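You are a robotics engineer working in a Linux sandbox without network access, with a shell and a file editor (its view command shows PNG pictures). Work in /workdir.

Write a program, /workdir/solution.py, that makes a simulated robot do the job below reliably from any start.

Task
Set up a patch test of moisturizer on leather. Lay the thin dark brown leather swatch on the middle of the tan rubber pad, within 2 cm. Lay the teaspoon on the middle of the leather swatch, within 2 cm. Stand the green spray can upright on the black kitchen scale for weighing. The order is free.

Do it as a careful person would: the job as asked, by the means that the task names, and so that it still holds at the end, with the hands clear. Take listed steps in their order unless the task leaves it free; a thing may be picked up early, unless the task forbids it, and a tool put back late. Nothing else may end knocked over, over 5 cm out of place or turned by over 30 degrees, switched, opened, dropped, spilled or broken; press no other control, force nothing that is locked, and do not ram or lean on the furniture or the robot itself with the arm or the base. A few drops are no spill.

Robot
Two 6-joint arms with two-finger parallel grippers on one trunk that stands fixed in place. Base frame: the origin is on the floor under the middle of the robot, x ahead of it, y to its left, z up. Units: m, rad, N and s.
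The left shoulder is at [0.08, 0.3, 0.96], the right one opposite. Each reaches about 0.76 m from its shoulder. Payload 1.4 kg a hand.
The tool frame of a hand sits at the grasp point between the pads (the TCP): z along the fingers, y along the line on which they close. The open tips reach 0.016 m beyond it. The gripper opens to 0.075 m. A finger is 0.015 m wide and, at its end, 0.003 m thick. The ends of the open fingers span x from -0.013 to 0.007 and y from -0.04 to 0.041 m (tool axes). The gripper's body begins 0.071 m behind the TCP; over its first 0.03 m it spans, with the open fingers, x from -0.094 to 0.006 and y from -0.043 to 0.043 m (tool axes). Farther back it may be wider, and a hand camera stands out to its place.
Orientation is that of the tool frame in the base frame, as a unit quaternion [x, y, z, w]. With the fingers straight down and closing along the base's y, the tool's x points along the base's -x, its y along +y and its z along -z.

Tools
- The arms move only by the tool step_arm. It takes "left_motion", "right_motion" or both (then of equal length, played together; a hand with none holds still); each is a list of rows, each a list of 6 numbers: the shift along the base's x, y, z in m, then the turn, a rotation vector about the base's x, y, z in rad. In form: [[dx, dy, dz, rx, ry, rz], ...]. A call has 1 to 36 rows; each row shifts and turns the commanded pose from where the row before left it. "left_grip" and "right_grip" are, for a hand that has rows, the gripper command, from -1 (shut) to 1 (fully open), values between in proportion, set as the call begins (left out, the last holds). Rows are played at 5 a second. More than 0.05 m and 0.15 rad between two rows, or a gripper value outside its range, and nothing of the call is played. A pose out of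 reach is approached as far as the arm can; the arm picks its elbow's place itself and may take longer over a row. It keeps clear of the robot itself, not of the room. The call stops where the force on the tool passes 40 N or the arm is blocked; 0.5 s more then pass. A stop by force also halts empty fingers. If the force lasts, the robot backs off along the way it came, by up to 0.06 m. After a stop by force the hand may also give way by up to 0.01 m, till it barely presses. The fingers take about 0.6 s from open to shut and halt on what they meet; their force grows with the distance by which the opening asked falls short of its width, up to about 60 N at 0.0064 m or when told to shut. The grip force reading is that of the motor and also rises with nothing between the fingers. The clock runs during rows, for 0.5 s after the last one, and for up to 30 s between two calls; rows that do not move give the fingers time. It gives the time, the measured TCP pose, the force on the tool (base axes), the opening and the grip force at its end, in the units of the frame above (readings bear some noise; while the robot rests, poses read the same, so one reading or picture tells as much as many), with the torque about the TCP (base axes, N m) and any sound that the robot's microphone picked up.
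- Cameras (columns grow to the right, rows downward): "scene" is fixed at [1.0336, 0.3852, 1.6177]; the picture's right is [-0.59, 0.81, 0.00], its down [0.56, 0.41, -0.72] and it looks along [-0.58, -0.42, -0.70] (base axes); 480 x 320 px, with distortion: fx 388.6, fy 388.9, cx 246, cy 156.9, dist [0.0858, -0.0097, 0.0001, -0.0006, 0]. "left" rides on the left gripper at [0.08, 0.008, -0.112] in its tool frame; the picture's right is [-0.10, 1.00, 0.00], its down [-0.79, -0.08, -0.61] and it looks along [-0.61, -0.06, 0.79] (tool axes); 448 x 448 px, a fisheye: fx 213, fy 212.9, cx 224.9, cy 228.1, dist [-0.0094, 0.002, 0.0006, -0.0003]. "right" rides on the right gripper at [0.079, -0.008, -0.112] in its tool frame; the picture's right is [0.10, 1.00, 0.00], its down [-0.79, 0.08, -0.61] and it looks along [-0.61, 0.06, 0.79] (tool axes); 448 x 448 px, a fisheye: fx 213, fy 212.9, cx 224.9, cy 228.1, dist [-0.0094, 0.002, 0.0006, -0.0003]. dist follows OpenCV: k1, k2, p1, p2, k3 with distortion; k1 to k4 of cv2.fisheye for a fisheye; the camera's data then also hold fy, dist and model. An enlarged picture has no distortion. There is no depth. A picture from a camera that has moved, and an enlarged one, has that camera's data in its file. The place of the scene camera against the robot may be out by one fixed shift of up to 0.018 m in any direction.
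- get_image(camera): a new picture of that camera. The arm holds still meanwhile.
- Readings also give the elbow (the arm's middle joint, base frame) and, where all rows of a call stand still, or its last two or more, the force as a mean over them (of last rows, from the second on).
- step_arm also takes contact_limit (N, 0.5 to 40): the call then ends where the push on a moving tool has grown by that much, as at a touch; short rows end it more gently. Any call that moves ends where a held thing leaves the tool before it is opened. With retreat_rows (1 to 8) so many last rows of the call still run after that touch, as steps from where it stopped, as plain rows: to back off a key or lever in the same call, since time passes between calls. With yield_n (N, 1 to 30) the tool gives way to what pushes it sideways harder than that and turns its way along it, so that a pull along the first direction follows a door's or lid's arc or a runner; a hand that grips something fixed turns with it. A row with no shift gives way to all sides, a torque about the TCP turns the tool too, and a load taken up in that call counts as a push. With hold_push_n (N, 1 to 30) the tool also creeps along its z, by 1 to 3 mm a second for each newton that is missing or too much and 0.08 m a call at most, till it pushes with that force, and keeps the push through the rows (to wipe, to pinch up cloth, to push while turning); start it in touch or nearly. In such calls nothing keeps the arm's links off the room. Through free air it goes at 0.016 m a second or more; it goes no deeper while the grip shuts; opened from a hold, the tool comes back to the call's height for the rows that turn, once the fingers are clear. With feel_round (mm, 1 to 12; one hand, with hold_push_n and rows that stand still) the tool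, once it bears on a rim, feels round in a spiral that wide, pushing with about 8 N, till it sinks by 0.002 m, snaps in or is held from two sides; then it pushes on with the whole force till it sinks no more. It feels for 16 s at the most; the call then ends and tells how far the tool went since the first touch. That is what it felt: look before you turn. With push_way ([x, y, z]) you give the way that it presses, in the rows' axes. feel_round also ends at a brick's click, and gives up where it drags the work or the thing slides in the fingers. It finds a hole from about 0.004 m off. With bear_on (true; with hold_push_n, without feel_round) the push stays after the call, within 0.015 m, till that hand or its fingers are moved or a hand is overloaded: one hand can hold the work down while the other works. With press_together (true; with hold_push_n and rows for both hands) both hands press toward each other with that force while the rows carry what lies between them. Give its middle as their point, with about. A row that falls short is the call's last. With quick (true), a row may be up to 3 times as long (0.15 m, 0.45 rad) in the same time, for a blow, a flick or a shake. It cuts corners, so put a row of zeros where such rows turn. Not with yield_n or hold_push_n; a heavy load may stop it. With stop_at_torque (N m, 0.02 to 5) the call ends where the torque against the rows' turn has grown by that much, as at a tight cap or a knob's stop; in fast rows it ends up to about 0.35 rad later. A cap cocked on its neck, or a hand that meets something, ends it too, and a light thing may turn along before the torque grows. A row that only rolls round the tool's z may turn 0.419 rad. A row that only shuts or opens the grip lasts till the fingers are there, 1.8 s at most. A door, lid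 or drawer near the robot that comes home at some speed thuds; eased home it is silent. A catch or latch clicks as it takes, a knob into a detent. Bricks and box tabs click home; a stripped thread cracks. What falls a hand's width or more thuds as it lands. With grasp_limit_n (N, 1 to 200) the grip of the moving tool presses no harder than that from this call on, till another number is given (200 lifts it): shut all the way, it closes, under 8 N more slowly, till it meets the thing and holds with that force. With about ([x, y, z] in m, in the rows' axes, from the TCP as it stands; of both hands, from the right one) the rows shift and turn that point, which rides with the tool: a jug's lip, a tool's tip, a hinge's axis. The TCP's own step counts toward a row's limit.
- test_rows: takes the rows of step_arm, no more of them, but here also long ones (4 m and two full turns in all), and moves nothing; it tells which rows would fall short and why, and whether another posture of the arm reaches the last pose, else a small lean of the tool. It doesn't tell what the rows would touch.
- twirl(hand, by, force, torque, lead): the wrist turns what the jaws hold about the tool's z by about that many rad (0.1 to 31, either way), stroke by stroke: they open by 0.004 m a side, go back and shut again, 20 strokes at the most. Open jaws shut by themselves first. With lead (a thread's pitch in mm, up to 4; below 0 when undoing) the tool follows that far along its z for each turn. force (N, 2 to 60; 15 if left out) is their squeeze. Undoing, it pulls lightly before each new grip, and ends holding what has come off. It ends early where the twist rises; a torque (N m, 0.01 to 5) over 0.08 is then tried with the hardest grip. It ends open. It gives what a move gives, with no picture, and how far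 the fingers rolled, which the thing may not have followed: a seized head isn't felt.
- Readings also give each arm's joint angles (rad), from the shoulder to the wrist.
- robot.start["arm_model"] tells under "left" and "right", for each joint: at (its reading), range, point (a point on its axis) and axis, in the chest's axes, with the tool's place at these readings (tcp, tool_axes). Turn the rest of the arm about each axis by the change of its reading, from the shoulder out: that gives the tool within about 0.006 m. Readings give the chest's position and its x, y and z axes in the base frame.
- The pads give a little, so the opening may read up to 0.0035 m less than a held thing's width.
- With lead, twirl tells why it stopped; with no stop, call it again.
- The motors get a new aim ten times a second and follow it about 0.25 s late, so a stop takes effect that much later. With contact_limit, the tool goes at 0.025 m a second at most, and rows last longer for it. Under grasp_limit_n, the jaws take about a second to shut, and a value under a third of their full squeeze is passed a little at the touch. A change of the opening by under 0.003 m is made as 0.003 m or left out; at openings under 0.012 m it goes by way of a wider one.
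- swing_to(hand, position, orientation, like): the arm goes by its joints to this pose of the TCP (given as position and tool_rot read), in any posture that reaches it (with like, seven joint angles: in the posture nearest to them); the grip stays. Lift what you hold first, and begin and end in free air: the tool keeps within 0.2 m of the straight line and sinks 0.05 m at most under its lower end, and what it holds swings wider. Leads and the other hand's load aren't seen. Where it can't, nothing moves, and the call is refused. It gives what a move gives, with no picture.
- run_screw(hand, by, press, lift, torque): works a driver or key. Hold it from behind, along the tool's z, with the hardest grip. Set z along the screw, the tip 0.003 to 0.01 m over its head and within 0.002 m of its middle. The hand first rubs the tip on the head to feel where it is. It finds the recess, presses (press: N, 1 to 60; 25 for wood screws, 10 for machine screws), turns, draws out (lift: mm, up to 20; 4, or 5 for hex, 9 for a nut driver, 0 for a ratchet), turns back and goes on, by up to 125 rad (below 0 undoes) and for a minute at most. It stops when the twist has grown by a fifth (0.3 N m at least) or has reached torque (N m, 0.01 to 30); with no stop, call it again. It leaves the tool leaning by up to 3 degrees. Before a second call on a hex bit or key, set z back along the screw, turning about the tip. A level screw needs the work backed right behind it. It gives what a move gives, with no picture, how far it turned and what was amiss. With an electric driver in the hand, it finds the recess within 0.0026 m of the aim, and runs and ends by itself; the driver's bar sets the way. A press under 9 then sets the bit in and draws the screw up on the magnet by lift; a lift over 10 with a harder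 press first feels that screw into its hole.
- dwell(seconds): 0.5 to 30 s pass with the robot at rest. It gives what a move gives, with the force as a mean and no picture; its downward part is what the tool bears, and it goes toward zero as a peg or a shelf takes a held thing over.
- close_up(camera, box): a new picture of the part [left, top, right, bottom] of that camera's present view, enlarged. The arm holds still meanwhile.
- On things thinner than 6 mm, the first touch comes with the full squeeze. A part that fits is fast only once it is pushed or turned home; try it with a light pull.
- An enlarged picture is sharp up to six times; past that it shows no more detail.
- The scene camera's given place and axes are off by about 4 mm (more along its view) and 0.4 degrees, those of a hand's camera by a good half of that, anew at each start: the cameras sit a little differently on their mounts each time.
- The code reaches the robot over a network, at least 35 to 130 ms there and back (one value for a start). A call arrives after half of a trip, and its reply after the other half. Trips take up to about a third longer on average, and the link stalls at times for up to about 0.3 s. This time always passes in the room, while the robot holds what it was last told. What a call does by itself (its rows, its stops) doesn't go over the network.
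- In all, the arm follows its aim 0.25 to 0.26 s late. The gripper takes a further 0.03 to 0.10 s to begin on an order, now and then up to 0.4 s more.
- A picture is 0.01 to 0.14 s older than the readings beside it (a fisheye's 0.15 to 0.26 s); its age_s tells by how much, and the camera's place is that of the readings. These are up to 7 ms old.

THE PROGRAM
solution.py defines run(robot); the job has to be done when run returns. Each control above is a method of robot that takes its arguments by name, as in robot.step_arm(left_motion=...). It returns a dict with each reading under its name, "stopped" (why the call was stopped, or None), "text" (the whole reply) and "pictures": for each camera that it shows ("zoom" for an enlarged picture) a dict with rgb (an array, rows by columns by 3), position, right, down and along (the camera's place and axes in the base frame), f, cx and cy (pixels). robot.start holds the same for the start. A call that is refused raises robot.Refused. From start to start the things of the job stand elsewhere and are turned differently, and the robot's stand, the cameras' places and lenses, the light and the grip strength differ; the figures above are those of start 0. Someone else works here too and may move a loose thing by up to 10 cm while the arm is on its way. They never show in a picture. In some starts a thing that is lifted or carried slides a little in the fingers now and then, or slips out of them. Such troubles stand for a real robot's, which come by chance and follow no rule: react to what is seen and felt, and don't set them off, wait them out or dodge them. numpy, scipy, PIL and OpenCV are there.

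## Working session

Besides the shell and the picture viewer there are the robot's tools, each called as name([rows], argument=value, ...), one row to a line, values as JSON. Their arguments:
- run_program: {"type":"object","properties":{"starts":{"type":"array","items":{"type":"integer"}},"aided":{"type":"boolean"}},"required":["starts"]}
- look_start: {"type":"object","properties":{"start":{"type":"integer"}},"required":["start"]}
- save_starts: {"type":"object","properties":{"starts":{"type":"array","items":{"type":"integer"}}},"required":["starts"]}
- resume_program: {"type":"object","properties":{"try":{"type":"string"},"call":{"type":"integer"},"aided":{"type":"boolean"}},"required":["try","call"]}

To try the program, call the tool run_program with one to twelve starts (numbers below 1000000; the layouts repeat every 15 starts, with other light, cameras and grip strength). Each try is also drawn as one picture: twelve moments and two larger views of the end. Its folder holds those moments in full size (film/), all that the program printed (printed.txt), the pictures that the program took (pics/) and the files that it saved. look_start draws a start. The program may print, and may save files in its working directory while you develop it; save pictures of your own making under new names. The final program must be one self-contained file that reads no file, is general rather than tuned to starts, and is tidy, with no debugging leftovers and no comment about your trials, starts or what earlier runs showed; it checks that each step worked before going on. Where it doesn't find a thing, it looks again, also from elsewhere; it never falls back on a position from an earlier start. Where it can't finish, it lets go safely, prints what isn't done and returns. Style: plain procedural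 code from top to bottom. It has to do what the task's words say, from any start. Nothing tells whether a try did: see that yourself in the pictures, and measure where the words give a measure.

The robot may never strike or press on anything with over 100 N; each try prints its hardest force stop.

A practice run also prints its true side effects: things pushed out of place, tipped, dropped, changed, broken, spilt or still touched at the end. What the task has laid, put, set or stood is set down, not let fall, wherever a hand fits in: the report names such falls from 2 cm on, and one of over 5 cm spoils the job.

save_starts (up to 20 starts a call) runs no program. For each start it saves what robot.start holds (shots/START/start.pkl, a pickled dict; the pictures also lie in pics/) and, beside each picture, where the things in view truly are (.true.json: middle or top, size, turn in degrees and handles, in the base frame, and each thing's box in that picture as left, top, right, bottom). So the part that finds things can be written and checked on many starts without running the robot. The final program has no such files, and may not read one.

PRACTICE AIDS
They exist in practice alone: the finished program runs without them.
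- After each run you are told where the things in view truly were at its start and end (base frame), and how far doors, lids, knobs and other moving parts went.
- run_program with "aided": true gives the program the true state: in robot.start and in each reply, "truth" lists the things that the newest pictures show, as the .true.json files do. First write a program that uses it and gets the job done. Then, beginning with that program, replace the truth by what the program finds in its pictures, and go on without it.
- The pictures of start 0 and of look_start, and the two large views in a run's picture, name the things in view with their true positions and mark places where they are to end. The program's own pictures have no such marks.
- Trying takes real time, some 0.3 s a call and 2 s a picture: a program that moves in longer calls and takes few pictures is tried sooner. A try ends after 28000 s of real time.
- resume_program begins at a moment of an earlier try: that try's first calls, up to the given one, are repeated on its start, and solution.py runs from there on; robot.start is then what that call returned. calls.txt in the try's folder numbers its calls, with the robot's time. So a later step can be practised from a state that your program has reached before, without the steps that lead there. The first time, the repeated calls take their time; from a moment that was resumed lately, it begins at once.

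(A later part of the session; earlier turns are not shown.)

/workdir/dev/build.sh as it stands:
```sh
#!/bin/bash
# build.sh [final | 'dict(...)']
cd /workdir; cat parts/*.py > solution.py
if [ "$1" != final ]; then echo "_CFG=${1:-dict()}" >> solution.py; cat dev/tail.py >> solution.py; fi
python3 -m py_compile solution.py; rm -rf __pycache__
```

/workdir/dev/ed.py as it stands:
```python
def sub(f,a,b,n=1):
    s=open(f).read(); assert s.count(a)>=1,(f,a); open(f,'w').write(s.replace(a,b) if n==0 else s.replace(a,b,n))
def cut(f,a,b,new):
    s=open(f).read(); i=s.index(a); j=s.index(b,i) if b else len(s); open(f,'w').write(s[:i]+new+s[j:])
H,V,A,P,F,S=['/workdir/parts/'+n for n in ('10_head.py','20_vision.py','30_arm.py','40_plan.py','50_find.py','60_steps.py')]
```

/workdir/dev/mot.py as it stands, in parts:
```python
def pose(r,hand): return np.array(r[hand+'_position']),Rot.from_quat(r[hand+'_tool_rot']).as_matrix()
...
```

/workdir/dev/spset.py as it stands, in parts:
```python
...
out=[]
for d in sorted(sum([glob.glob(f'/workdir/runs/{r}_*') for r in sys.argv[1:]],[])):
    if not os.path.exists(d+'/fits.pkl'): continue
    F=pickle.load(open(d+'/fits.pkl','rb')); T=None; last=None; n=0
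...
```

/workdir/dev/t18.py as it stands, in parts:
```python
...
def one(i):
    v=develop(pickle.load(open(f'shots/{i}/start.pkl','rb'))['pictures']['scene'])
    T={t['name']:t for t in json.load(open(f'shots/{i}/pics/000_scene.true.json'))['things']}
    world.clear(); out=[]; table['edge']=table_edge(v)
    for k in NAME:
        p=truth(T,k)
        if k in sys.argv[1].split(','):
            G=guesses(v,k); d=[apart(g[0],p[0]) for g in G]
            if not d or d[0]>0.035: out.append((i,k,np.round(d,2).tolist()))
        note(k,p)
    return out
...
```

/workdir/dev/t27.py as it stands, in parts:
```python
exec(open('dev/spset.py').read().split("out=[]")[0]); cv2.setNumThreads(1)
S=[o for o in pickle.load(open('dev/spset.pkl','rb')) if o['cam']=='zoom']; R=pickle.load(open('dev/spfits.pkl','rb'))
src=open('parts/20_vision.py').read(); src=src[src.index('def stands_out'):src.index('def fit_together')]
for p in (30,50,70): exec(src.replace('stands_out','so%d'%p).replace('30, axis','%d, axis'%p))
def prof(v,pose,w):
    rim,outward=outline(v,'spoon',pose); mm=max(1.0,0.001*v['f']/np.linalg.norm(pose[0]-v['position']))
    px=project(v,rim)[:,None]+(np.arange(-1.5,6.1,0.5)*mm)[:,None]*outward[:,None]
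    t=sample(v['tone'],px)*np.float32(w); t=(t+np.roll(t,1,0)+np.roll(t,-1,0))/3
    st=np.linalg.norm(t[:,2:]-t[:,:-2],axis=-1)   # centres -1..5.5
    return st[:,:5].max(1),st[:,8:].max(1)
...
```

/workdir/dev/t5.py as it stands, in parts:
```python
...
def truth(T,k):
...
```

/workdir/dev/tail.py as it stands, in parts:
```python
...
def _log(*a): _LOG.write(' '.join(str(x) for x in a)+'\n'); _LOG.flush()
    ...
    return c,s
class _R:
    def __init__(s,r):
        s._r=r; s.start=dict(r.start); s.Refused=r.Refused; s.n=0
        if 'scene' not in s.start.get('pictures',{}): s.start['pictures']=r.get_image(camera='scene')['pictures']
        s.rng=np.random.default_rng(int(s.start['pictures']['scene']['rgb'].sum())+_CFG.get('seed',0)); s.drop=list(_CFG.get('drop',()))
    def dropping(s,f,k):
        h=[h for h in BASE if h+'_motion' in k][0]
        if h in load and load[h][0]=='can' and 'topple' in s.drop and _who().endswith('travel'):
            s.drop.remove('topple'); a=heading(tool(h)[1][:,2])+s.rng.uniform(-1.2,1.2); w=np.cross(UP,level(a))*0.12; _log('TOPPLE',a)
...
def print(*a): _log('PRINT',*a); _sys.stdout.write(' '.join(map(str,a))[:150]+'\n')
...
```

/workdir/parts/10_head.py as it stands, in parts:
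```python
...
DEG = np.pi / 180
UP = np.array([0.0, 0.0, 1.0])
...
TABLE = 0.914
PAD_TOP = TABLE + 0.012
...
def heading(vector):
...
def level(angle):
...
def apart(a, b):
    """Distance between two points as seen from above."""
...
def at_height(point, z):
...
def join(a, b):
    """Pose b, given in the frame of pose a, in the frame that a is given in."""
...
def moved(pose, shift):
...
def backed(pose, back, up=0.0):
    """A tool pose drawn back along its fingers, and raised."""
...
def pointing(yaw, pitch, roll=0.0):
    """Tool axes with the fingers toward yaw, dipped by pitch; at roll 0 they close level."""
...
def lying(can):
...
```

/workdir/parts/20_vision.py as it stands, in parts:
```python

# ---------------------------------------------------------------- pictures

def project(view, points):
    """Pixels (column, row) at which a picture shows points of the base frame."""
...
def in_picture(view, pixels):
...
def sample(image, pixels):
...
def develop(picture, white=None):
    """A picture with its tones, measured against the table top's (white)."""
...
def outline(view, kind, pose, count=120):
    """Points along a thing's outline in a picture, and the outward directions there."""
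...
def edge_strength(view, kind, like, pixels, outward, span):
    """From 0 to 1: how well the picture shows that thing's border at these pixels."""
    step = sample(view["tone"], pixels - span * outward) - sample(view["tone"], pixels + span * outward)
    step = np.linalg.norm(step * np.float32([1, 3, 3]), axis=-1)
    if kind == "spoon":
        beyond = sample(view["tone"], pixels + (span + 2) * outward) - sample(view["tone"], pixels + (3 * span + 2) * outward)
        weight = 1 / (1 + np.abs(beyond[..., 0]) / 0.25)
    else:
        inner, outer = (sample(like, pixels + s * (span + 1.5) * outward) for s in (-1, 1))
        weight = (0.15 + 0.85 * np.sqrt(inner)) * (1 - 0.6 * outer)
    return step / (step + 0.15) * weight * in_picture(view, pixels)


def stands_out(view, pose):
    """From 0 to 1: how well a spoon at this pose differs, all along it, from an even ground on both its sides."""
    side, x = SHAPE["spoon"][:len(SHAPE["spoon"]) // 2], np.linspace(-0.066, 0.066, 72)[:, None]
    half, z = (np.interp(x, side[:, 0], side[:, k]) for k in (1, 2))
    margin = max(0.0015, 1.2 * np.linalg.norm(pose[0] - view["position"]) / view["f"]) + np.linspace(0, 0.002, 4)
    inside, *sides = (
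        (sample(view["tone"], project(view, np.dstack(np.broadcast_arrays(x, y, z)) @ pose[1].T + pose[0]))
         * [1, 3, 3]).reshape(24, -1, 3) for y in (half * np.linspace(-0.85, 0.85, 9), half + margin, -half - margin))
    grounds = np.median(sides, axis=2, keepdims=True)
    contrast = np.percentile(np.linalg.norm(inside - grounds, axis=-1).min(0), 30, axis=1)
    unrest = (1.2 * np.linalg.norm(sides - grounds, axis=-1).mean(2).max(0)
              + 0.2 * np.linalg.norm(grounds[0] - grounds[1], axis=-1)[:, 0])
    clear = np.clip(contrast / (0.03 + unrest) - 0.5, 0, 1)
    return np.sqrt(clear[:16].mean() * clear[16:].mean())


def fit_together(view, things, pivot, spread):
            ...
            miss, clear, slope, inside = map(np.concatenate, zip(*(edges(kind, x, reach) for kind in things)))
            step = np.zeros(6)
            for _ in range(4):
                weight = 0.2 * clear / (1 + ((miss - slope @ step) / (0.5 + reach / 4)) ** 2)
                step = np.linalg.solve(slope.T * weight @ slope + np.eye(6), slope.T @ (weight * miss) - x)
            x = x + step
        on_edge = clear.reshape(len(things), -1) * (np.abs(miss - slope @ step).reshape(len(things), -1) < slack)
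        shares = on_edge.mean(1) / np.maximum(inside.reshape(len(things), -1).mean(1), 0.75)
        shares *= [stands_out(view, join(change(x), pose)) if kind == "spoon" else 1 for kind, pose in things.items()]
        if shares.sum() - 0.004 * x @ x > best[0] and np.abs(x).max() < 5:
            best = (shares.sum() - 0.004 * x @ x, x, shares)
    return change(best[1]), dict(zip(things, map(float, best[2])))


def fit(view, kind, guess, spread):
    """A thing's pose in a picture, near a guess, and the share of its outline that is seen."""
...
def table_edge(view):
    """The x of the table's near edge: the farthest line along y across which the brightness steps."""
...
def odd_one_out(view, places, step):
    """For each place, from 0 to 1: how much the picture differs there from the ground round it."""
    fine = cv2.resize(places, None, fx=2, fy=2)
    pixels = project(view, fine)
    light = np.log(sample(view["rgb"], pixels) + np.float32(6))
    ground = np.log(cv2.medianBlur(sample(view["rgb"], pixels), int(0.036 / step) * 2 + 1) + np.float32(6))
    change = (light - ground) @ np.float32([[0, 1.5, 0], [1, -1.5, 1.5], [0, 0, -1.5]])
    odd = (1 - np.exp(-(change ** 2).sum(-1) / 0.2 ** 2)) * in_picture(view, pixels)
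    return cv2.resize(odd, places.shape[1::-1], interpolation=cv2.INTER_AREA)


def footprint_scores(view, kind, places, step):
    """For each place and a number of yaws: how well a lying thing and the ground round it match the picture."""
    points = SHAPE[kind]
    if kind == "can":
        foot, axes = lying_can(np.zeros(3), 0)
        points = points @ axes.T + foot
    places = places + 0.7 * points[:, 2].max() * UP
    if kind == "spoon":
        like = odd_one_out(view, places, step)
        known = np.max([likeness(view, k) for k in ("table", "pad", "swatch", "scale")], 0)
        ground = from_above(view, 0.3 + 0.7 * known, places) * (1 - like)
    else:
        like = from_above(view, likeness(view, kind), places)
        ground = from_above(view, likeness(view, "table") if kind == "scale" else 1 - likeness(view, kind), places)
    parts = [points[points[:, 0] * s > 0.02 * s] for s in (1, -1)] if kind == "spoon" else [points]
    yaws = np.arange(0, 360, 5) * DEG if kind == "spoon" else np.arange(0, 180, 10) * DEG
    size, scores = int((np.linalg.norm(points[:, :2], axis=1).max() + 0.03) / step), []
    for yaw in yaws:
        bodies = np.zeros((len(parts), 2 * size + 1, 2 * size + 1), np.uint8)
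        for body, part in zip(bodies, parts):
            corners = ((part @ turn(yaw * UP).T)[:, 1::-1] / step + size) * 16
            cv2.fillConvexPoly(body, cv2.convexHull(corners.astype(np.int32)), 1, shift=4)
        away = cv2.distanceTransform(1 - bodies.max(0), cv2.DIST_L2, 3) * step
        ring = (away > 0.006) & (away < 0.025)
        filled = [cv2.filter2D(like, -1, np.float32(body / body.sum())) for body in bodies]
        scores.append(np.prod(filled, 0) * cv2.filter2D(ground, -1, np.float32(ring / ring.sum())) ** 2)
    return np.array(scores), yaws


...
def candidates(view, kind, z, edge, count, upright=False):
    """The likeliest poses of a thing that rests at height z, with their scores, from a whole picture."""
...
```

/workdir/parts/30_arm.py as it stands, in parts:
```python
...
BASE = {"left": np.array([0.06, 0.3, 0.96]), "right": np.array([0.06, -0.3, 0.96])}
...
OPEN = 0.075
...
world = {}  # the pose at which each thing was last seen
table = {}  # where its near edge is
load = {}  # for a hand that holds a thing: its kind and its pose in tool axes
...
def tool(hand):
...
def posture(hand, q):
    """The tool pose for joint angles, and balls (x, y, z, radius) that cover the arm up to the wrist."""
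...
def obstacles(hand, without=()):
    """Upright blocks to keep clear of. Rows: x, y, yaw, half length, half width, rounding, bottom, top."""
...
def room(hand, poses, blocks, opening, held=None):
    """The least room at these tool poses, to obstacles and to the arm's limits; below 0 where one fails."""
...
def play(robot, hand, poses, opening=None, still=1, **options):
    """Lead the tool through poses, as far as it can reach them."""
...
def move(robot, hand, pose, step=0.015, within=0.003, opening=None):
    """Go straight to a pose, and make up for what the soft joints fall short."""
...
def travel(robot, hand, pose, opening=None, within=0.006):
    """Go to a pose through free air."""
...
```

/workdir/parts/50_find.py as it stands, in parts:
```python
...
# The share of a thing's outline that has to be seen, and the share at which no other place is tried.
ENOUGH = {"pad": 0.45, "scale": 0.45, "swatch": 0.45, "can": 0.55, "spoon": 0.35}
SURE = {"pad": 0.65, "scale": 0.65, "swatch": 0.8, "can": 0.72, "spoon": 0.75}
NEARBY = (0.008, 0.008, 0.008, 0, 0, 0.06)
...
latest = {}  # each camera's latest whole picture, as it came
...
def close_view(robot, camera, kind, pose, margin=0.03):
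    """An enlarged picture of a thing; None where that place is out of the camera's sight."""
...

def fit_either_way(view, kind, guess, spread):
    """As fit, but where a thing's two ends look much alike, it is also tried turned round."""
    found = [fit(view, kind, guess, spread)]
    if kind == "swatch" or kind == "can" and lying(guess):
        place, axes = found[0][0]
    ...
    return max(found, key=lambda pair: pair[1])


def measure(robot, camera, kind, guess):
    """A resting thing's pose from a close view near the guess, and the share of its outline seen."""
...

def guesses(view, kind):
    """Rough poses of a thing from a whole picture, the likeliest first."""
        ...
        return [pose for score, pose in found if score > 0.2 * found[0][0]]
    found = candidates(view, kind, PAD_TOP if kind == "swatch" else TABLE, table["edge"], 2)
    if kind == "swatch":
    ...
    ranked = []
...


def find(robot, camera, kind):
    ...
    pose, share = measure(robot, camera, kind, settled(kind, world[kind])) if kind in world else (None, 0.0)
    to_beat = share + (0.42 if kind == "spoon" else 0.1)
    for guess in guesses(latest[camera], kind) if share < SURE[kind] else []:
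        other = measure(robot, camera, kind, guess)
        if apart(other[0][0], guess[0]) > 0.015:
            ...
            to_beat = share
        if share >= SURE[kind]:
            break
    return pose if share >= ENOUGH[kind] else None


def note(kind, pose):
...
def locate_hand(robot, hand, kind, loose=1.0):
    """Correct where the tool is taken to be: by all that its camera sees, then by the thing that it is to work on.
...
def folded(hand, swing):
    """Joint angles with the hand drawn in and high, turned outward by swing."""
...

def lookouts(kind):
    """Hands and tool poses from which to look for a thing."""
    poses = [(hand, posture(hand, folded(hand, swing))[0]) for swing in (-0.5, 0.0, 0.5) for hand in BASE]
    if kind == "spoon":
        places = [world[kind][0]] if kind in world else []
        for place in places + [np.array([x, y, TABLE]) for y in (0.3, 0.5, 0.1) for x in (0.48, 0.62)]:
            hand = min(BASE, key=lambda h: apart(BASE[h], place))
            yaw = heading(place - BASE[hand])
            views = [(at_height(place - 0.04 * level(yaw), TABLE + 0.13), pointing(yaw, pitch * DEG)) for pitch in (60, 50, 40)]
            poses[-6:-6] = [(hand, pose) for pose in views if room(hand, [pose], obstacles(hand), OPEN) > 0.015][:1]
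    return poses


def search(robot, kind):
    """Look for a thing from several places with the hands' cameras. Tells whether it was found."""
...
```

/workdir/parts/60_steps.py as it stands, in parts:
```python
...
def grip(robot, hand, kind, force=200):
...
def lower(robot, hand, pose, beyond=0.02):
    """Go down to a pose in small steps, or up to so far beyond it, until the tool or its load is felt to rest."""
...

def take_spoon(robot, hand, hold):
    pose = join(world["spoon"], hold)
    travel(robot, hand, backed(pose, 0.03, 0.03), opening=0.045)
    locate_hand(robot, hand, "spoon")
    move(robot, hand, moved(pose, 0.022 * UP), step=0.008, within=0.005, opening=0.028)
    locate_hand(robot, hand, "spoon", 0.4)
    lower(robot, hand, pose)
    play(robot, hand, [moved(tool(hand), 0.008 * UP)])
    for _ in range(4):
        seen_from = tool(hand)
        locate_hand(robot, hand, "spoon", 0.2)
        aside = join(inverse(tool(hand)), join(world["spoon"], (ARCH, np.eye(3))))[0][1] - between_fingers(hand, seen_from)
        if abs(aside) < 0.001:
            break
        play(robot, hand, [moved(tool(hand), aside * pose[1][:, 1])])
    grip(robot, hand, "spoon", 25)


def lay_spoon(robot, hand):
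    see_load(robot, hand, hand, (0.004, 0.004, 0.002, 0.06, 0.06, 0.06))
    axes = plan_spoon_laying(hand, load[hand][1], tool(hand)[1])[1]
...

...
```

```bash
cd /workdir && python3 - <<'EOF'
exec(open('dev/ed.py').read())
cut(V,'def stands_out','def fit_together','''def stands_out(view, pose):
    """From 0 to 1: how well each part of a spoon's rim at this pose lies on a sharper edge than the ground beside it."""
    rim, outward = outline(view, "spoon", pose)
    millimetre = max(1.0, 0.001 * view["f"] / np.linalg.norm(pose[0] - view["position"]))
    across = project(view, rim)[:, None] + millimetre * np.arange(-1.5, 6.1, 0.5)[:, None] * outward[:, None]
    tone = sample(view["tone"], across) * [1, 2, 2]
    tone = (tone + np.roll(tone, 1, 0) + np.roll(tone, -1, 0)) / 3
    steps = np.linalg.norm(tone[:, 2:] - tone[:, :-2], axis=-1)
    clear = np.clip(steps[:, :5].max(1) / (steps[:, 8:].max(1) + 0.02) - 0.8, 0.03, 1)
    return np.prod([part.mean() for part in np.split(clear, (19, 38, 49, 60, 71, 82, 101))]) ** (1 / 8)


''')
EOF
cat > dev/t28.py <<'EOF'
exec(open('dev/spset.py').read().split("out=[]")[0]); cv2.setNumThreads(1)
import collections
G=collections.defaultdict(list)
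for d in sorted(sum([glob.glob(f'/workdir/runs/{r}_*') for r in sys.argv[1:]],[])):
    for i,f in enumerate(pickle.load(open(d+'/fits.pkl','rb'))):
        if list(f['things'])==['spoon'] and f['view'].get('model')=='fisheye':
            v=develop(f['view'],f['view']['white']); p=join(f['change'],f['things']['spoon'])
            who=f['who'].split('>')[-1]
            if who=='fit_either_way' and np.linalg.norm(p[0]-v['position'])>0.33: continue
            G[who].append((round(stands_out(v,p),2),round(f['shares']['spoon'],2),d[14:].replace('_start','.'),i))
for k,S in G.items():
    S.sort(reverse=k=='fit_either_way'); print(k,len(S),np.percentile([s[0] for s in S],[10,50,90]),np.percentile([s[1] for s in S],[10,50,90]),*[f'{a}/{b}@{c}#{d}' for a,b,c,d in S[:16]])
EOF
python3 dev/t28.py 017 018 021
```

```text
locate_hand 226 [0.82 0.9  0.96] [0.425 0.665 1.   ] 0.03/0.0@018.62#81 0.03/0.0@021.67#73 0.03/0.0@021.75#58 0.03/0.22@017.17#56 0.05/0.29@017.14#49 0.06/0.0@018.62#96 0.12/0.07@021.65#47 0.57/0.99@017.11#61 0.6/0.33@018.61#184 0.62/0.48@018.61#182 0.66/0.99@017.11#77 0.67/0.55@021.73#87 0.69/0.81@017.11#75 0.77/0.71@018.62#131 0.79/0.68@018.63#46 0.79/0.88@017.14#47
see_load 73 [0.49  0.59  0.676] [0.332 0.78  0.998] 0.32/0.34@021.71#103 0.34/0.31@021.71#97 0.41/0.41@021.71#106 0.41/0.78@021.69#55 0.43/0.75@018.63#51 0.48/0.56@021.75#98 0.48/0.99@017.9#95 0.49/0.54@018.62#137 0.49/0.76@021.66#50 0.5/0.68@018.56#60 0.51/0.31@018.8#58 0.51/0.99@017.16#120 0.52/0.09@018.16#58 0.52/0.54@018.62#134 0.52/0.68@021.67#96 0.52/0.97@017.18#59
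measure 26 [0.235 0.565 0.91 ] [0.    0.115 0.38 ] 0.05/0.02@018.62#109 0.17/0.08@018.62#113 0.22/0.17@018.62#114 0.25/0.14@018.62#123 0.32/0.22@018.62#110 0.34/0.13@018.62#15 0.37/0.05@018.62#115 0.38/0.16@018.62#117 0.4/0.27@018.62#111 0.43/0.1@018.62#125 0.48/0.04@018.62#116 0.53/0.14@018.62#120 0.55/0.01@018.62#118 0.58/0.17@018.62#12 0.6/0.05@018.62#112 0.66/0.22@018.62#18
fit_either_way 4 [0.253 0.265 0.305] [0.112 0.14  0.154] 0.32/0.14@021.71#177 0.27/0.1@021.71#121 0.26/0.14@021.71#144 0.25/0.16@021.71#187
```

```bash
cd /workdir && sed -i "s/reverse=k=='fit_either_way'/reverse=k in('fit_either_way','measure')/; s/if who=='fit_either_way' and/if who in ('fit_either_way','measure') and/" dev/t28.py && python3 dev/t28.py 018 | grep measure
```

```text
measure 3 [0.18  0.7   0.844] [0.13  0.57  0.602] 0.88/0.61@018.62#11 0.7/0.57@018.62#124 0.05/0.02@018.62#109
```

```bash
cd /workdir && python3 - <<'EOF'
exec(open('dev/ed.py').read())
sub(V,'''        shares *= [stands_out(view, join(change(x), pose)) if kind == "spoon" else 1 for kind, pose in things.items()]
''','''        if "spoon" in things:
            shares[list(things).index("spoon")] = stands_out(view, join(change(x), things["spoon"]))
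''')
sub(V,'''def stands_out(view, pose):''','''def spoon_range(view, points):
    """Whether points are near enough to the camera for a spoon to be made out there."""
    return np.linalg.norm(points - view["position"], axis=-1) < (0.33 if view.get("model") == "fisheye" else 3)


def stands_out(view, pose):''')
sub(V,'''101))]) ** (1 / 8)
''','''101))]) ** (1 / 8) * spoon_range(view, pose[0])
''')
sub(V,'* in_picture(view, pixels)\n    return cv2.resize(odd','* (in_picture(view, pixels) & spoon_range(view, fine))\n    return cv2.resize(odd')
sub(V,'''    light = np.log(sample(view["rgb"], pixels) + np.float32(6))
    ground = np.log(cv2.medianBlur(sample(view["rgb"], pixels), int(0.036 / step) * 2 + 1) + np.float32(6))
    change = (light - ground) @ np.float32([[0, 1.5, 0], [1, -1.5, 1.5], [0, 0, -1.5]])
''','''    seen = sample(view["rgb"], pixels)
    ground = cv2.medianBlur(seen, int(0.036 / step) * 2 + 1)
    change = np.log((seen + np.float32(6)) / (ground + np.float32(6))) @ np.float32([[0, 1.5, 0], [1, -1.5, 1.5], [0, 0, -1.5]])
''')
sub(F,'"can": 0.55, "spoon": 0.35}','"can": 0.55, "spoon": 0.45}')
sub(F,'"can": 0.72, "spoon": 0.75}','"can": 0.72, "spoon": 0.8}')
sub(F,'''    """As fit, but where a thing's two ends look much alike, it is also tried turned round."""
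    found = [fit(view, kind, guess, spread)]
    if kind == "swatch" or kind == "can" and lying(guess):''','''    """As fit, but where a thing's two ends may be mistaken for each other, it is also tried turned round."""
    found = [fit(view, kind, guess, spread)]
    if kind in ("swatch", "spoon") or kind == "can" and lying(guess):''')
cut(F,'def guesses(view, kind):','    found = candidates(view, kind, PAD_TOP','''def spoon_guesses(robot, camera):
    """Rough poses of the spoon: from round where it last was, from the whole picture, and from the pad."""
    for near in ("spoon", None, "pad"):
        if near is None or near in world and camera == "scene":
            view = close_view(robot, camera, near, world[near], 0.07) if near else latest[camera]
            found = candidates(view, "spoon", TABLE + 0.004, table["edge"], 2 if near else 6) if view else []
            yield from (pose for score, pose in found if score > 0.2 * found[0][0])


def guesses(view, kind):
    """Rough poses of a thing from a whole picture, the likeliest first."""
''')
cut(F,'    to_beat = share + (0.42','        other = measure(robot, camera, kind, guess)','''    if share >= SURE[kind]:
        return pose
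    to_beat = max(share + 0.1, 0.62 if kind == "spoon" else 0)
    for guess in spoon_guesses(robot, camera) if kind == "spoon" else guesses(latest[camera], kind):
''')
cut(F,'def lookouts','def search','''def lookouts(kind):
    """Hands and tool poses from which to look for a thing."""
    if kind != "spoon":
        return [(hand, posture(hand, folded(hand, swing))[0]) for swing in (-0.5, 0.0, 0.5) for hand in BASE]
    poses, places = [], [world[kind][0]] if kind in world else []
    for place in places + [np.array([table["edge"] + x, y, TABLE]) for y in (0.3, 0.5, 0.1, -0.1) for x in (0.08, 0.22)]:
        hand = min(BASE, key=lambda h: apart(BASE[h], place))
        yaw = heading(place - BASE[hand])
        views = [(at_height(place - 0.04 * level(yaw), TABLE + 0.13), pointing(yaw, pitch * DEG)) for pitch in (60, 50, 40)]
        poses += [(hand, pose) for pose in views if room(hand, [pose], obstacles(hand), OPEN) > 0.015][:1]
    return poses


''')
cut(S,'def take_spoon','def lay_spoon','''def take_spoon(robot, hand, hold):
    pose = join(world["spoon"], hold)
    travel(robot, hand, backed(pose, 0.03, 0.03), opening=0.045)
    locate_hand(robot, hand, "spoon")
    across, aim = pose[1][:, 1], pose
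    # The handle rolls if one finger meets it early, and the fingertips stick once they touch down.
    for attempt in range(3):
        move(robot, hand, moved(aim, 0.022 * UP), step=0.008, within=0.005, opening=0.028)
        seen_from = tool(hand)
        locate_hand(robot, hand, "spoon", 0.4)
        aim = moved(pose, -between_fingers(hand, seen_from) * across)
        lower(robot, hand, aim)
        play(robot, hand, [moved(tool(hand), 0.008 * UP)])
        locate_hand(robot, hand, "spoon", 0.2)
        if abs((tool(hand)[0] - aim[0]) @ across) < 0.0017 + 0.0005 * attempt:
            break
    grip(robot, hand, "spoon", 25)


''')
s=open('dev/tail.py').read()
if '_bf0' not in s:
    s=s.replace("class _R:","""_bf0=between_fingers
def between_fingers(h,p):
    r=_bf0(h,p); _log('  between',round(r*1e3,1)); return r
class _R:""")
    open('dev/tail.py','w').write(s)
EOF
sed -i "s/G=guesses(v,k);/latest['scene']=v; G=[p for s,p in candidates(v,k,TABLE+.004,table['edge'],6)] if k=='spoon' else guesses(v,k);/" dev/t18.py; python3 dev/t18.py spoon; dev/build.sh "dict(drop=['spoon'],when=(0.2,1.0),skip=['can'])"
```

```text
3 spoon [0.59, 0.01, 0.13, 0.47, 0.14, 0.21]
7 spoon [0.24, 0.01, 0.42, 0.5, 0.51, 0.35]
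10 spoon [0.48, 0.41, 0.02, 0.54, 0.29, 0.43]
11 spoon [0.25, 0.25, 0.1, 0.17, 0.65, 0.41]
13 spoon [0.61, 0.19, 0.01, 0.17, 0.26, 0.51]
22 spoon [0.14, 0.12, 0.02, 0.54, 0.57, 0.69]
25 spoon [0.42, 0.46, 0.52, 0.02, 0.37, 0.42]
47 spoon [0.21, 0.33, 0.4, 0.01, 0.5, 0.2]
49 spoon [0.81, 0.02, 0.17, 0.34, 0.26, 0.14]
```

```bash
cd /workdir && cat > dev/t29.py <<'EOF'
exec(open('dev/t18.py').read().split("def one")[0])
src=open('parts/20_vision.py').read()
def one(a):
    i,subs=a; s=src
    for x,y in subs: assert x in s; s=s.replace(x,y)
    exec(s,globals())
    v=develop(pickle.load(open(f'shots/{i}/start.pkl','rb'))['pictures']['scene'])
    T={t['name']:t for t in json.load(open(f'shots/{i}/pics/000_scene.true.json'))['things']}
    p=truth(T,'spoon'); C=candidates(v,'spoon',TABLE+.004,table_edge(v),10)
    r=[k for k,(s,q) in enumerate(C) if apart(q[0],p[0])<0.035]
    return (r[0],round(C[r[0]][0]/C[0][0],2)) if r else (-1,0)
I=[3,7,10,11,13,22,25,47,49,26,41,37]
K=('0.3 + 0.7 * known','known'); L=('1.5','0.0'); L2=('[[0, 1.5, 0], [1, -1.5, 1.5], [0, 0, -1.5]]','[[0],[1],[0]]'); T=('/ 0.2 ** 2','/ 0.15 ** 2'); W=('0.036 / step','0.018 / step')
with Pool() as P:
    for name,subs in dict(K=[K],KL=[K,L2],KLW=[K,L2,W],KW=[K,W],W=[W],KWT=[K,W,T]).items(): print(name,P.map(one,[(i,subs) for i in I]))
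EOF
python3 dev/t29.py
```

```text
K [(0, 1.0), (1, 0.76), (3, 0.69), (-1, 0), (2, 0.61), (3, 0.76), (3, 0.77), (1, 0.92), (0, 1.0), (0, 1.0), (0, 1.0), (0, 1.0)]
KL [(0, 1.0), (1, 0.73), (1, 0.75), (-1, 0), (2, 0.51), (2, 0.71), (1, 0.84), (2, 0.95), (0, 1.0), (0, 1.0), (0, 1.0), (0, 1.0)]
KLW [(0, 1.0), (0, 1.0), (0, 1.0), (6, 0.41), (0, 1.0), (2, 0.77), (0, 1.0), (2, 0.81), (0, 1.0), (0, 1.0), (0, 1.0), (0, 1.0)]
KW [(0, 1.0), (0, 1.0), (0, 1.0), (8, 0.39), (0, 1.0), (1, 0.74), (0, 1.0), (3, 0.7), (2, 0.89), (0, 1.0), (0, 1.0), (0, 1.0)]
W [(0, 1.0), (0, 1.0), (0, 1.0), (9, 0.41), (0, 1.0), (1, 0.81), (0, 1.0), (5, 0.64), (4, 0.81), (0, 1.0), (0, 1.0), (0, 1.0)]
KWT [(0, 1.0), (1, 0.97), (0, 1.0), (3, 0.54), (0, 1.0), (1, 0.8), (0, 1.0), (1, 0.93), (0, 1.0), (0, 1.0), (0, 1.0), (0, 1.0)]
```

```bash
cd /workdir && python3 - <<'EOF'
exec(open('dev/ed.py').read())
sub(V,'0.3 + 0.7 * known','known'); sub(V,'0.036 / step','0.018 / step'); sub(V,'/ 0.2 ** 2','/ 0.15 ** 2')
cut(F,'def spoon_guesses','def guesses','''def spoon_guesses(robot, camera):
    """Rough poses of the spoon: from round where it last was, from the whole picture, and from enlarged parts of that."""
    last = [world["spoon"][0]] if "spoon" in world else []
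    parts = [world["pad"][0]] if "pad" in world else []
    parts += [np.array([table["edge"] + x, y, TABLE]) for x in (0.08, 0.24) for y in (0.3, 0.5, 0.1, -0.1)]
    for place in last + [None] + parts if camera == "scene" else [None]:
        view = latest[camera] if place is None else close_view(robot, camera, "pad", (place, np.eye(3)), 0.04)
        found = candidates(view, "spoon", TABLE + 0.004, table["edge"], 5 if place is None else 2) if view else []
        yield from (pose for score, pose in found if score > max(0.3 * found[0][0], 0.03))


''')
EOF
cat > dev/t26.py <<'EOF'
exec(open('dev/spset.py').read().split("out=[]")[0]); cv2.setNumThreads(1)
from multiprocessing import Pool
S=[o for o in pickle.load(open('dev/spset.pkl','rb')) if o['cam']=='zoom' and o['near']]
def one(o):
    v=develop(o['view'],o['view']['white']); out=[]
    for s,p in candidates(v,'spoon',TABLE+0.004,0.2,2):
        q,sh=fit_either_way(v,'spoon',p,NEARBY)
        ray=(o['T'][0]-v['position']); ray/=np.linalg.norm(ray)
        true=o['near'] and np.linalg.norm(np.cross(q[0]-o['pose'][0],ray))<0.012 and abs(np.angle(np.exp(1j*(heading(q[1][:,0])-o['T'][1]*DEG))))<0.12
        out.append((round(s,2),round(sh,2),true))
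        if sh>.8: break
    return out
with Pool() as P: R=P.map(one,S)
print([(o['run'][14:],o['i'],r) for o,r in zip(S,R) if not max(r,key=lambda x:x[1])[2]])
print(sorted(x[0] for r in R for x in r if x[2])[:8],sorted(x[1] for r in R for x in r if x[2])[:8])
EOF
time python3 dev/t26.py
```

```text
[('017_start16', 126, [(0.05, 0.46, np.False_), (0.05, 0.46, np.False_)]), ('018_start16', 70, [(0.05, 0.43, np.False_), (0.05, 0.42, np.False_)]), ('018_start57', 66, [(0.13, 0.61, np.False_), (0.08, 0.53, np.False_)]), ('018_start62', 143, [(0.02, 0.56, np.False_), (0.0, 0.49, np.False_)]), ('021_start65', 53, [(0.34, 0.8, np.False_), (0.02, 0.23, np.False_)]), ('021_start71', 114, [(0.08, 0.63, np.False_), (0.02, 0.45, np.False_)]), ('021_start71', 320, [(0.06, 0.69, np.False_), (0.02, 0.42, np.False_)]), ('021_start75', 84, [(0.17, 0.5, np.False_), (0.04, 0.58, np.False_)])]
[0.05, 0.06, 0.06, 0.07, 0.08, 0.08, 0.08, 0.09] [0.65, 0.75, 0.76, 0.77, 0.79, 0.8, 0.81, 0.81]
real	1m37.709s
user	3m6.988s
sys	0m4.700s
```

```bash
cd /workdir && sed -i 's/ground = from_above(view, known, places)/ground = from_above(view, 0.3 + 0.7 * known, places)/' parts/20_vision.py && python3 dev/t26.py; sed -i 's/0.018 \/ step/0.027 \/ step/; s/\/ 0.15 \*\* 2/\/ 0.18 ** 2/' parts/20_vision.py && python3 dev/t26.py
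```

```text
[('018_start62', 143, [(0.07, 0.56, np.False_), (0.02, 0.49, np.False_)]), ('021_start65', 53, [(0.35, 0.8, np.False_), (0.02, 0.23, np.False_)]), ('021_start71', 114, [(0.1, 0.63, np.False_), (0.03, 0.37, np.False_)]), ('021_start71', 320, [(0.09, 0.69, np.False_), (0.03, 0.39, np.False_)]), ('021_start75', 84, [(0.18, 0.51, np.False_), (0.04, 0.39, np.False_)])]
[0.09, 0.09, 0.11, 0.11, 0.11, 0.12, 0.12, 0.12] [0.59, 0.65, 0.68, 0.75, 0.77, 0.79, 0.8, 0.81]
[('018_start62', 143, [(0.07, 0.56, np.False_), (0.02, 0.51, np.False_)]), ('021_start65', 53, [(0.38, 0.8, np.False_), (0.02, 0.23, np.False_)]), ('021_start71', 114, [(0.12, 0.54, np.False_), (0.05, 0.38, np.False_)]), ('021_start71', 320, [(0.09, 0.69, np.False_), (0.03, 0.36, np.False_)]), ('021_start75', 84, [(0.22, 0.54, np.False_), (0.05, 0.58, np.False_)])]
[0.1, 0.1, 0.1, 0.1, 0.11, 0.12, 0.12, 0.13] [0.59, 0.68, 0.7, 0.72, 0.77, 0.79, 0.8, 0.81]
```

```bash
cd /workdir && sed -i 's/0.027 \/ step/0.018 \/ step/; s/\/ 0.18 \*\* 2/\/ 0.15 ** 2/' parts/20_vision.py && python3 dev/t18.py spoon; dev/build.sh "dict(drop=['spoon'],when=(0.2,1.0),skip=['can'])"
```

```text
11 spoon [0.25, 0.16, 0.25, 0.01, 0.4, 0.08]
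22 spoon [0.14, 0.02, 0.54, 0.12, 0.59, 0.65]
47 spoon [0.23, 0.46, 0.01, 0.33, 0.21, 0.21]
```

run_program(starts=[71,11,62,75,76,77,78,79], aided=true)

```text
start 71: the program ran to its end; ended at 217 s after 272 calls; force stops 0; side effects: none; picture: runs/022_start71/film.png
truly, at the start (base frame, m): dry leather swatch middle [0.61, -0.17, 1.01], turned -90.0 degrees; silicone swatch pad middle [0.552, 0.13, 0.92], turned 92.0 degrees; teaspoon middle [0.526, 0.309, 0.921], turned 0.0 degrees; aloe moisturizer spray middle [0.559, -0.279, 1.009], turned 1.0 degrees; kitchen scale pan top [0.796, -0.132, 0.932], turned 0.0 degrees; cotton bud pot middle [0.61, -0.17, 0.961], turned -90.0 degrees; aloe spray collar middle [0.559, -0.279, 1.111], turned to 0.0 degrees (shut 0.0, open 35.0); aloe spray button middle [0.559, -0.279, 1.126], slid to -0.0 (shut 0.0, open 0.004); envelope middle [0.845, 0.285, 0.914], its own corners [[0.755, 0.38, 0.914], [0.837, 0.154, 0.917], [0.935, 0.19, 0.917], [0.853, 0.416, 0.914]], 100% lying open
truly, at the end (base frame, m): dry leather swatch middle [0.551, 0.129, 0.927], turned -77.0 degrees; silicone swatch pad middle [0.552, 0.13, 0.92], turned 92.0 degrees; teaspoon middle [0.55, 0.129, 0.935], turned -16.0 degrees; aloe moisturizer spray middle [0.559, -0.279, 1.009], turned 1.0 degrees; kitchen scale pan top [0.796, -0.132, 0.932], turned 0.0 degrees; aloe spray collar middle [0.559, -0.279, 1.111], turned to 0.0 degrees (shut 0.0, open 35.0); aloe spray button middle [0.559, -0.279, 1.126], slid to -0.0 (shut 0.0, open 0.004); cotton bud pot middle [0.61, -0.17, 0.962], turned -90.0 degrees
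truly, parts that move: aloe spray collar turns from 0 (shut) to 35 (open) degrees: 0 at the start, 0 to 0 on the way, 0 at the end; aloe spray button slides from 0 (shut) to 4 (open) mm: -0 at the start, -0 to -0 on the way, -0 at the end; kitchen scale tare button slides from 0 (shut) to 2 (open) mm: -0 at the start, -0 to -0 on the way, -0 at the end
the spoon has slipped out of the left hand
no way to lay the spoon on the swatch
no way to lay the spoon on the swatch
no way to lay the spoon on the swatch
no way to lay the spoon on the swatch

start 11: the program ran to its end; ended at 160 s after 156 calls; force stops 0; side effects: none; picture: runs/022_start11/film.png
truly, at the start (base frame, m): dry leather swatch middle [0.61, -0.17, 1.01], turned -90.0 degrees; silicone swatch pad middle [0.552, 0.13, 0.92], turned 92.0 degrees; teaspoon middle [0.526, 0.309, 0.921], turned 0.0 degrees; aloe moisturizer spray middle [0.559, -0.279, 1.009], turned 1.0 degrees; kitchen scale pan top [0.796, -0.132, 0.932], turned 0.0 degrees; cotton bud pot middle [0.61, -0.17, 0.961], turned -90.0 degrees; aloe spray collar middle [0.559, -0.279, 1.111], turned to 0.0 degrees (shut 0.0, open 35.0); aloe spray button middle [0.559, -0.279, 1.126], slid to -0.0 (shut 0.0, open 0.004); envelope middle [0.845, 0.285, 0.914], its own corners [[0.755, 0.38, 0.914], [0.837, 0.154, 0.917], [0.935, 0.19, 0.917], [0.853, 0.416, 0.914]], 100% lying open
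truly, at the end (base frame, m): dry leather swatch middle [0.551, 0.132, 0.927], turned -75.0 degrees; silicone swatch pad middle [0.552, 0.13, 0.92], turned 92.0 degrees; teaspoon middle [0.557, 0.127, 0.935], turned -12.0 degrees; aloe moisturizer spray middle [0.559, -0.279, 1.009], turned 1.0 degrees; kitchen scale pan top [0.796, -0.132, 0.932], turned 0.0 degrees; aloe spray collar middle [0.559, -0.279, 1.111], turned to 0.0 degrees (shut 0.0, open 35.0); aloe spray button middle [0.559, -0.279, 1.126], slid to -0.0 (shut 0.0, open 0.004); cotton bud pot middle [0.61, -0.17, 0.962], turned -90.0 degrees
truly, parts that move: aloe spray collar turns from 0 (shut) to 35 (open) degrees: 0 at the start, 0 to 0 on the way, 0 at the end; aloe spray button slides from 0 (shut) to 4 (open) mm: -0 at the start, -0 to -0 on the way, -0 at the end; kitchen scale tare button slides from 0 (shut) to 2 (open) mm: -0 at the start, -0 to -0 on the way, -0 at the end
the spoon has slipped out of the left hand

start 62: the program ran to its end; ended at 124 s after 116 calls; force stops 0; side effects: none; picture: runs/022_start62/film.png
truly, at the start (base frame, m): dry leather swatch middle [0.46, -0.12, 1.01], turned -90.0 degrees; silicone swatch pad middle [0.466, 0.029, 0.92], turned 97.0 degrees; teaspoon middle [0.442, 0.189, 0.921], turned 0.0 degrees; aloe moisturizer spray middle [0.473, -0.283, 1.009], turned -141.0 degrees; kitchen scale pan top [0.68, -0.135, 0.932], turned 0.0 degrees; aloe spray collar middle [0.473, -0.283, 1.111], turned to 0.0 degrees (shut 0.0, open 35.0); aloe spray button middle [0.473, -0.283, 1.126], slid to -0.0 (shut 0.0, open 0.004); envelope middle [0.695, 0.335, 0.914], its own corners [[0.605, 0.43, 0.914], [0.687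, 0.204, 0.917], [0.785, 0.24, 0.917], [0.703, 0.466, 0.914]], 100% lying open; cotton bud pot middle [0.46, -0.12, 0.961], turned -90.0 degrees
truly, at the end (base frame, m): dry leather swatch middle [0.467, 0.031, 0.927], turned -76.0 degrees; silicone swatch pad middle [0.466, 0.029, 0.92], turned 97.0 degrees; teaspoon middle [0.468, 0.03, 0.935], turned -30.0 degrees; aloe moisturizer spray middle [0.473, -0.283, 1.009], turned -141.0 degrees; kitchen scale pan top [0.68, -0.135, 0.932], turned 0.0 degrees; aloe spray collar middle [0.473, -0.283, 1.111], turned to 0.0 degrees (shut 0.0, open 35.0); aloe spray button middle [0.473, -0.283, 1.126], slid to -0.0 (shut 0.0, open 0.004); envelope middle [0.695, 0.335, 0.914], its own corners [[0.605, 0.43, 0.914], [0.687, 0.204, 0.917], [0.785, 0.24, 0.917], [0.703, 0.466, 0.914]], 100% lying open; cotton bud pot middle [0.46, -0.12, 0.962], turned -90.0 degrees
truly, parts that move: aloe spray collar turns from 0 (shut) to 35 (open) degrees: 0 at the start, 0 to 0 on the way, 0 at the end; aloe spray button slides from 0 (shut) to 4 (open) mm: -0 at the start, -0 to -0 on the way, -0 at the end
the spoon has slipped out of the left hand

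start 75: the program ran to its end; ended at 412 s after 504 calls; force stops 0; side effects: none; picture: runs/022_start75/film.png
truly, at the start (base frame, m): dry leather swatch middle [0.61, -0.07, 1.01], turned -90.0 degrees; silicone swatch pad middle [0.522, 0.104, 0.92], turned 172.0 degrees; teaspoon middle [0.616, 0.264, 0.921], turned 0.0 degrees; aloe moisturizer spray middle [0.666, -0.235, 1.009], turned 87.0 degrees; kitchen scale pan top [0.744, -0.032, 0.932], turned 0.0 degrees; cotton bud pot middle [0.61, -0.07, 0.961], turned -90.0 degrees; aloe spray collar middle [0.666, -0.235, 1.111], turned to 0.0 degrees (shut 0.0, open 35.0); aloe spray button middle [0.666, -0.235, 1.126], slid to -0.0 (shut 0.0, open 0.004); kitchen scale middle [0.744, -0.05, 0.923], turned 0.0 degrees; kitchen scale tare button middle [0.799, -0.136, 0.933], slid to -0.0 (shut 0.0, open 0.002)
truly, at the end (base frame, m): dry leather swatch middle [0.526, 0.106, 0.927], turned -76.0 degrees; silicone swatch pad middle [0.522, 0.104, 0.92], turned 172.0 degrees; teaspoon middle [0.597, 0.191, 0.927], turned -5.0 degrees; aloe moisturizer spray middle [0.666, -0.235, 1.009], turned 87.0 degrees; kitchen scale pan top [0.744, -0.032, 0.932], turned 0.0 degrees; aloe spray collar middle [0.666, -0.235, 1.111], turned to 0.0 degrees (shut 0.0, open 35.0); aloe spray button middle [0.666, -0.235, 1.126], slid to -0.0 (shut 0.0, open 0.004); cotton bud pot middle [0.61, -0.07, 0.962], turned -90.0 degrees
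truly, parts that move: aloe spray collar turns from 0 (shut) to 35 (open) degrees: 0 at the start, 0 to 0 on the way, 0 at the end; aloe spray button slides from 0 (shut) to 4 (open) mm: -0 at the start, -0 to -0 on the way, -0 at the end; kitchen scale tare button slides from 0 (shut) to 2 (open) mm: -0 at the start, -0 to -0 on the way, -0 at the end
the spoon has slipped out of the left hand
the left hand does not see the spoon where it should be
the left hand does not see the spoon where it should be
the left hand does not see the spoon where it should be
the left hand does not see the spoon where it should be
the left hand does not see the spoon where it should be
the left hand does not see the spoon where it should be
the left hand does not see the spoon where it should be
the left hand does not see the spoon where it should be
the left hand does not see the spoon where it should be
Not done: the spoon on the swatch

start 76: the program ran to its end; ended at 214 s after 202 calls; force stops 0; side effects: none; picture: runs/022_start76/film.png
truly, at the start (base frame, m): dry leather swatch middle [0.61, -0.17, 1.01], turned -90.0 degrees; silicone swatch pad middle [0.549, 0.004, 0.92], turned -38.0 degrees; teaspoon middle [0.533, 0.32, 0.921], turned 0.0 degrees; aloe moisturizer spray middle [0.683, -0.366, 1.009], turned 10.0 degrees; kitchen scale pan top [0.782, -0.132, 0.932], turned 0.0 degrees; cotton bud pot middle [0.61, -0.17, 0.961], turned -90.0 degrees; aloe spray collar middle [0.683, -0.366, 1.111], turned to 0.0 degrees (shut 0.0, open 35.0); aloe spray button middle [0.683, -0.366, 1.126], slid to -0.0 (shut 0.0, open 0.004); kitchen scale middle [0.782, -0.15, 0.923], turned 0.0 degrees; kitchen scale tare button middle [0.837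, -0.236, 0.933], slid to -0.0 (shut 0.0, open 0.002)
truly, at the end (base frame, m): dry leather swatch middle [0.546, 0.0, 0.927], turned -64.0 degrees; silicone swatch pad middle [0.549, 0.004, 0.92], turned -38.0 degrees; teaspoon middle [0.55, -0.009, 0.935], turned -18.0 degrees; aloe moisturizer spray middle [0.683, -0.366, 1.009], turned 10.0 degrees; kitchen scale pan top [0.782, -0.132, 0.932], turned 0.0 degrees; cotton bud pot middle [0.61, -0.17, 0.962], turned -90.0 degrees; aloe spray collar middle [0.683, -0.366, 1.111], turned to 0.0 degrees (shut 0.0, open 35.0); aloe spray button middle [0.683, -0.366, 1.126], slid to -0.0 (shut 0.0, open 0.004)
truly, parts that move: aloe spray collar turns from 0 (shut) to 35 (open) degrees: 0 at the start, 0 to 0 on the way, 0 at the end; aloe spray button slides from 0 (shut) to 4 (open) mm: -0 at the start, -0 to -0 on the way, -0 at the end; kitchen scale tare button slides from 0 (shut) to 2 (open) mm: -0 at the start, -0 to -0 on the way, -0 at the end
the spoon has slipped out of the left hand

start 77: the program ran to its end; ended at 499 s after 531 calls; force stops 0; side effects: teaspoon was dropped, not set down; teaspoon was let fall 5 cm into its place; picture: runs/022_start77/film.png
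truly, at the start (base frame, m): dry leather swatch middle [0.46, -0.12, 1.01], turned -90.0 degrees; silicone swatch pad middle [0.466, 0.029, 0.92], turned 97.0 degrees; teaspoon middle [0.442, 0.189, 0.921], turned 0.0 degrees; aloe moisturizer spray middle [0.473, -0.283, 1.009], turned -141.0 degrees; kitchen scale pan top [0.68, -0.135, 0.932], turned 0.0 degrees; aloe spray collar middle [0.473, -0.283, 1.111], turned to 0.0 degrees (shut 0.0, open 35.0); aloe spray button middle [0.473, -0.283, 1.126], slid to -0.0 (shut 0.0, open 0.004); envelope middle [0.695, 0.335, 0.914], its own corners [[0.605, 0.43, 0.914], [0.687, 0.204, 0.917], [0.785, 0.24, 0.917], [0.703, 0.466, 0.914]], 100% lying open; cotton bud pot middle [0.46, -0.12, 0.961], turned -90.0 degrees
truly, at the end (base frame, m): dry leather swatch middle [0.465, 0.031, 0.927], turned -76.0 degrees; silicone swatch pad middle [0.466, 0.029, 0.92], turned 97.0 degrees; teaspoon middle [0.447, 0.112, 0.928], turned -4.0 degrees; aloe moisturizer spray middle [0.473, -0.283, 1.009], turned -141.0 degrees; kitchen scale pan top [0.68, -0.135, 0.932], turned 0.0 degrees; aloe spray collar middle [0.473, -0.283, 1.111], turned to 0.0 degrees (shut 0.0, open 35.0); aloe spray button middle [0.473, -0.283, 1.126], slid to -0.0 (shut 0.0, open 0.004); cotton bud pot middle [0.46, -0.12, 0.962], turned -90.0 degrees; envelope middle [0.695, 0.335, 0.914], its own corners [[0.605, 0.43, 0.914], [0.687, 0.204, 0.917], [0.785, 0.24, 0.917], [0.703, 0.466, 0.914]], 100% lying open
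truly, parts that move: aloe spray collar turns from 0 (shut) to 35 (open) degrees: 0 at the start, 0 to 0 on the way, 0 at the end; aloe spray button slides from 0 (shut) to 4 (open) mm: -0 at the start, -0 to -0 on the way, -0 at the end; kitchen scale tare button slides from 0 (shut) to 2 (open) mm: -0 at the start, -0 to -0 on the way, -0 at the end
the spoon has slipped out of the left hand
the left hand does not see the spoon where it should be
the left hand does not see the spoon where it should be
the left hand does not see the spoon where it should be
the left hand does not see the spoon where it should be
the left hand does not see the spoon where it should be
the left hand does not see the spoon where it should be
the left hand does not see the spoon where it should be
the left hand does not see the spoon where it should be
the left hand does not see the spoon where it should be
Not done: the spoon on the swatch

start 78: the program ran to its end; ended at 138 s after 115 calls; force stops 0; side effects: none; picture: runs/022_start78/film.png
truly, at the start (base frame, m): dry leather swatch middle [0.61, -0.07, 1.01], turned -90.0 degrees; silicone swatch pad middle [0.54, 0.117, 0.92], turned -82.0 degrees; teaspoon middle [0.561, 0.407, 0.921], turned 0.0 degrees; aloe moisturizer spray middle [0.561, -0.272, 1.009], turned 38.0 degrees; kitchen scale pan top [0.751, -0.032, 0.932], turned 0.0 degrees; aloe spray collar middle [0.561, -0.272, 1.111], turned to 0.0 degrees (shut 0.0, open 35.0); aloe spray button middle [0.561, -0.272, 1.126], slid to -0.0 (shut 0.0, open 0.004); cotton bud pot middle [0.61, -0.07, 0.961], turned -90.0 degrees
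truly, at the end (base frame, m): dry leather swatch middle [0.54, 0.115, 0.927], turned -77.0 degrees; silicone swatch pad middle [0.54, 0.117, 0.92], turned -82.0 degrees; teaspoon middle [0.542, 0.11, 0.935], turned -20.0 degrees; aloe moisturizer spray middle [0.561, -0.272, 1.009], turned 38.0 degrees; kitchen scale pan top [0.751, -0.032, 0.932], turned 0.0 degrees; aloe spray collar middle [0.561, -0.272, 1.111], turned to 0.0 degrees (shut 0.0, open 35.0); aloe spray button middle [0.561, -0.272, 1.126], slid to -0.0 (shut 0.0, open 0.004); cotton bud pot middle [0.61, -0.07, 0.962], turned -90.0 degrees
truly, parts that move: aloe spray collar turns from 0 (shut) to 35 (open) degrees: 0 at the start, 0 to 0 on the way, 0 at the end; aloe spray button slides from 0 (shut) to 4 (open) mm: -0 at the start, -0 to -0 on the way, -0 at the end; kitchen scale tare button slides from 0 (shut) to 2 (open) mm: -0 at the start, -0 to -0 on the way, -0 at the end
the spoon has slipped out of the left hand

start 79: the program ran to its end; ended at 127 s after 118 calls; force stops 0; side effects: none; picture: runs/022_start79/film.png
truly, at the start (base frame, m): dry leather swatch middle [0.46, -0.12, 1.01], turned -90.0 degrees; silicone swatch pad middle [0.429, 0.117, 0.92], turned -73.0 degrees; teaspoon middle [0.523, 0.321, 0.921], turned 0.0 degrees; aloe moisturizer spray middle [0.449, -0.313, 1.009], turned -124.0 degrees; kitchen scale pan top [0.68, -0.105, 0.932], turned 0.0 degrees; aloe spray collar middle [0.449, -0.313, 1.111], turned to 0.0 degrees (shut 0.0, open 35.0); aloe spray button middle [0.449, -0.313, 1.126], slid to -0.0 (shut 0.0, open 0.004); envelope middle [0.695, 0.335, 0.914], its own corners [[0.605, 0.43, 0.914], [0.687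, 0.204, 0.917], [0.785, 0.24, 0.917], [0.703, 0.466, 0.914]], 100% lying open; cotton bud pot middle [0.46, -0.12, 0.961], turned -90.0 degrees
truly, at the end (base frame, m): dry leather swatch middle [0.43, 0.121, 0.927], turned -88.0 degrees; silicone swatch pad middle [0.429, 0.117, 0.92], turned -73.0 degrees; teaspoon middle [0.431, 0.119, 0.935], turned -22.0 degrees; aloe moisturizer spray middle [0.449, -0.313, 1.009], turned -124.0 degrees; kitchen scale pan top [0.68, -0.105, 0.932], turned 0.0 degrees; aloe spray collar middle [0.449, -0.313, 1.111], turned to 0.0 degrees (shut 0.0, open 35.0); aloe spray button middle [0.449, -0.313, 1.126], slid to -0.0 (shut 0.0, open 0.004); cotton bud pot middle [0.46, -0.12, 0.962], turned -90.0 degrees; envelope middle [0.695, 0.335, 0.914], its own corners [[0.605, 0.43, 0.914], [0.687, 0.204, 0.917], [0.785, 0.24, 0.917], [0.703, 0.466, 0.914]], 100% lying open
truly, parts that move: aloe spray collar turns from 0 (shut) to 35 (open) degrees: 0 at the start, 0 to 0 on the way, 0 at the end; aloe spray button slides from 0 (shut) to 4 (open) mm: -0 at the start, -0 to -0 on the way, -0 at the end; kitchen scale tare button slides from 0 (shut) to 2 (open) mm: -0 at the start, -0 to -0 on the way, -0 at the end
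the spoon has slipped out of the left hand
```

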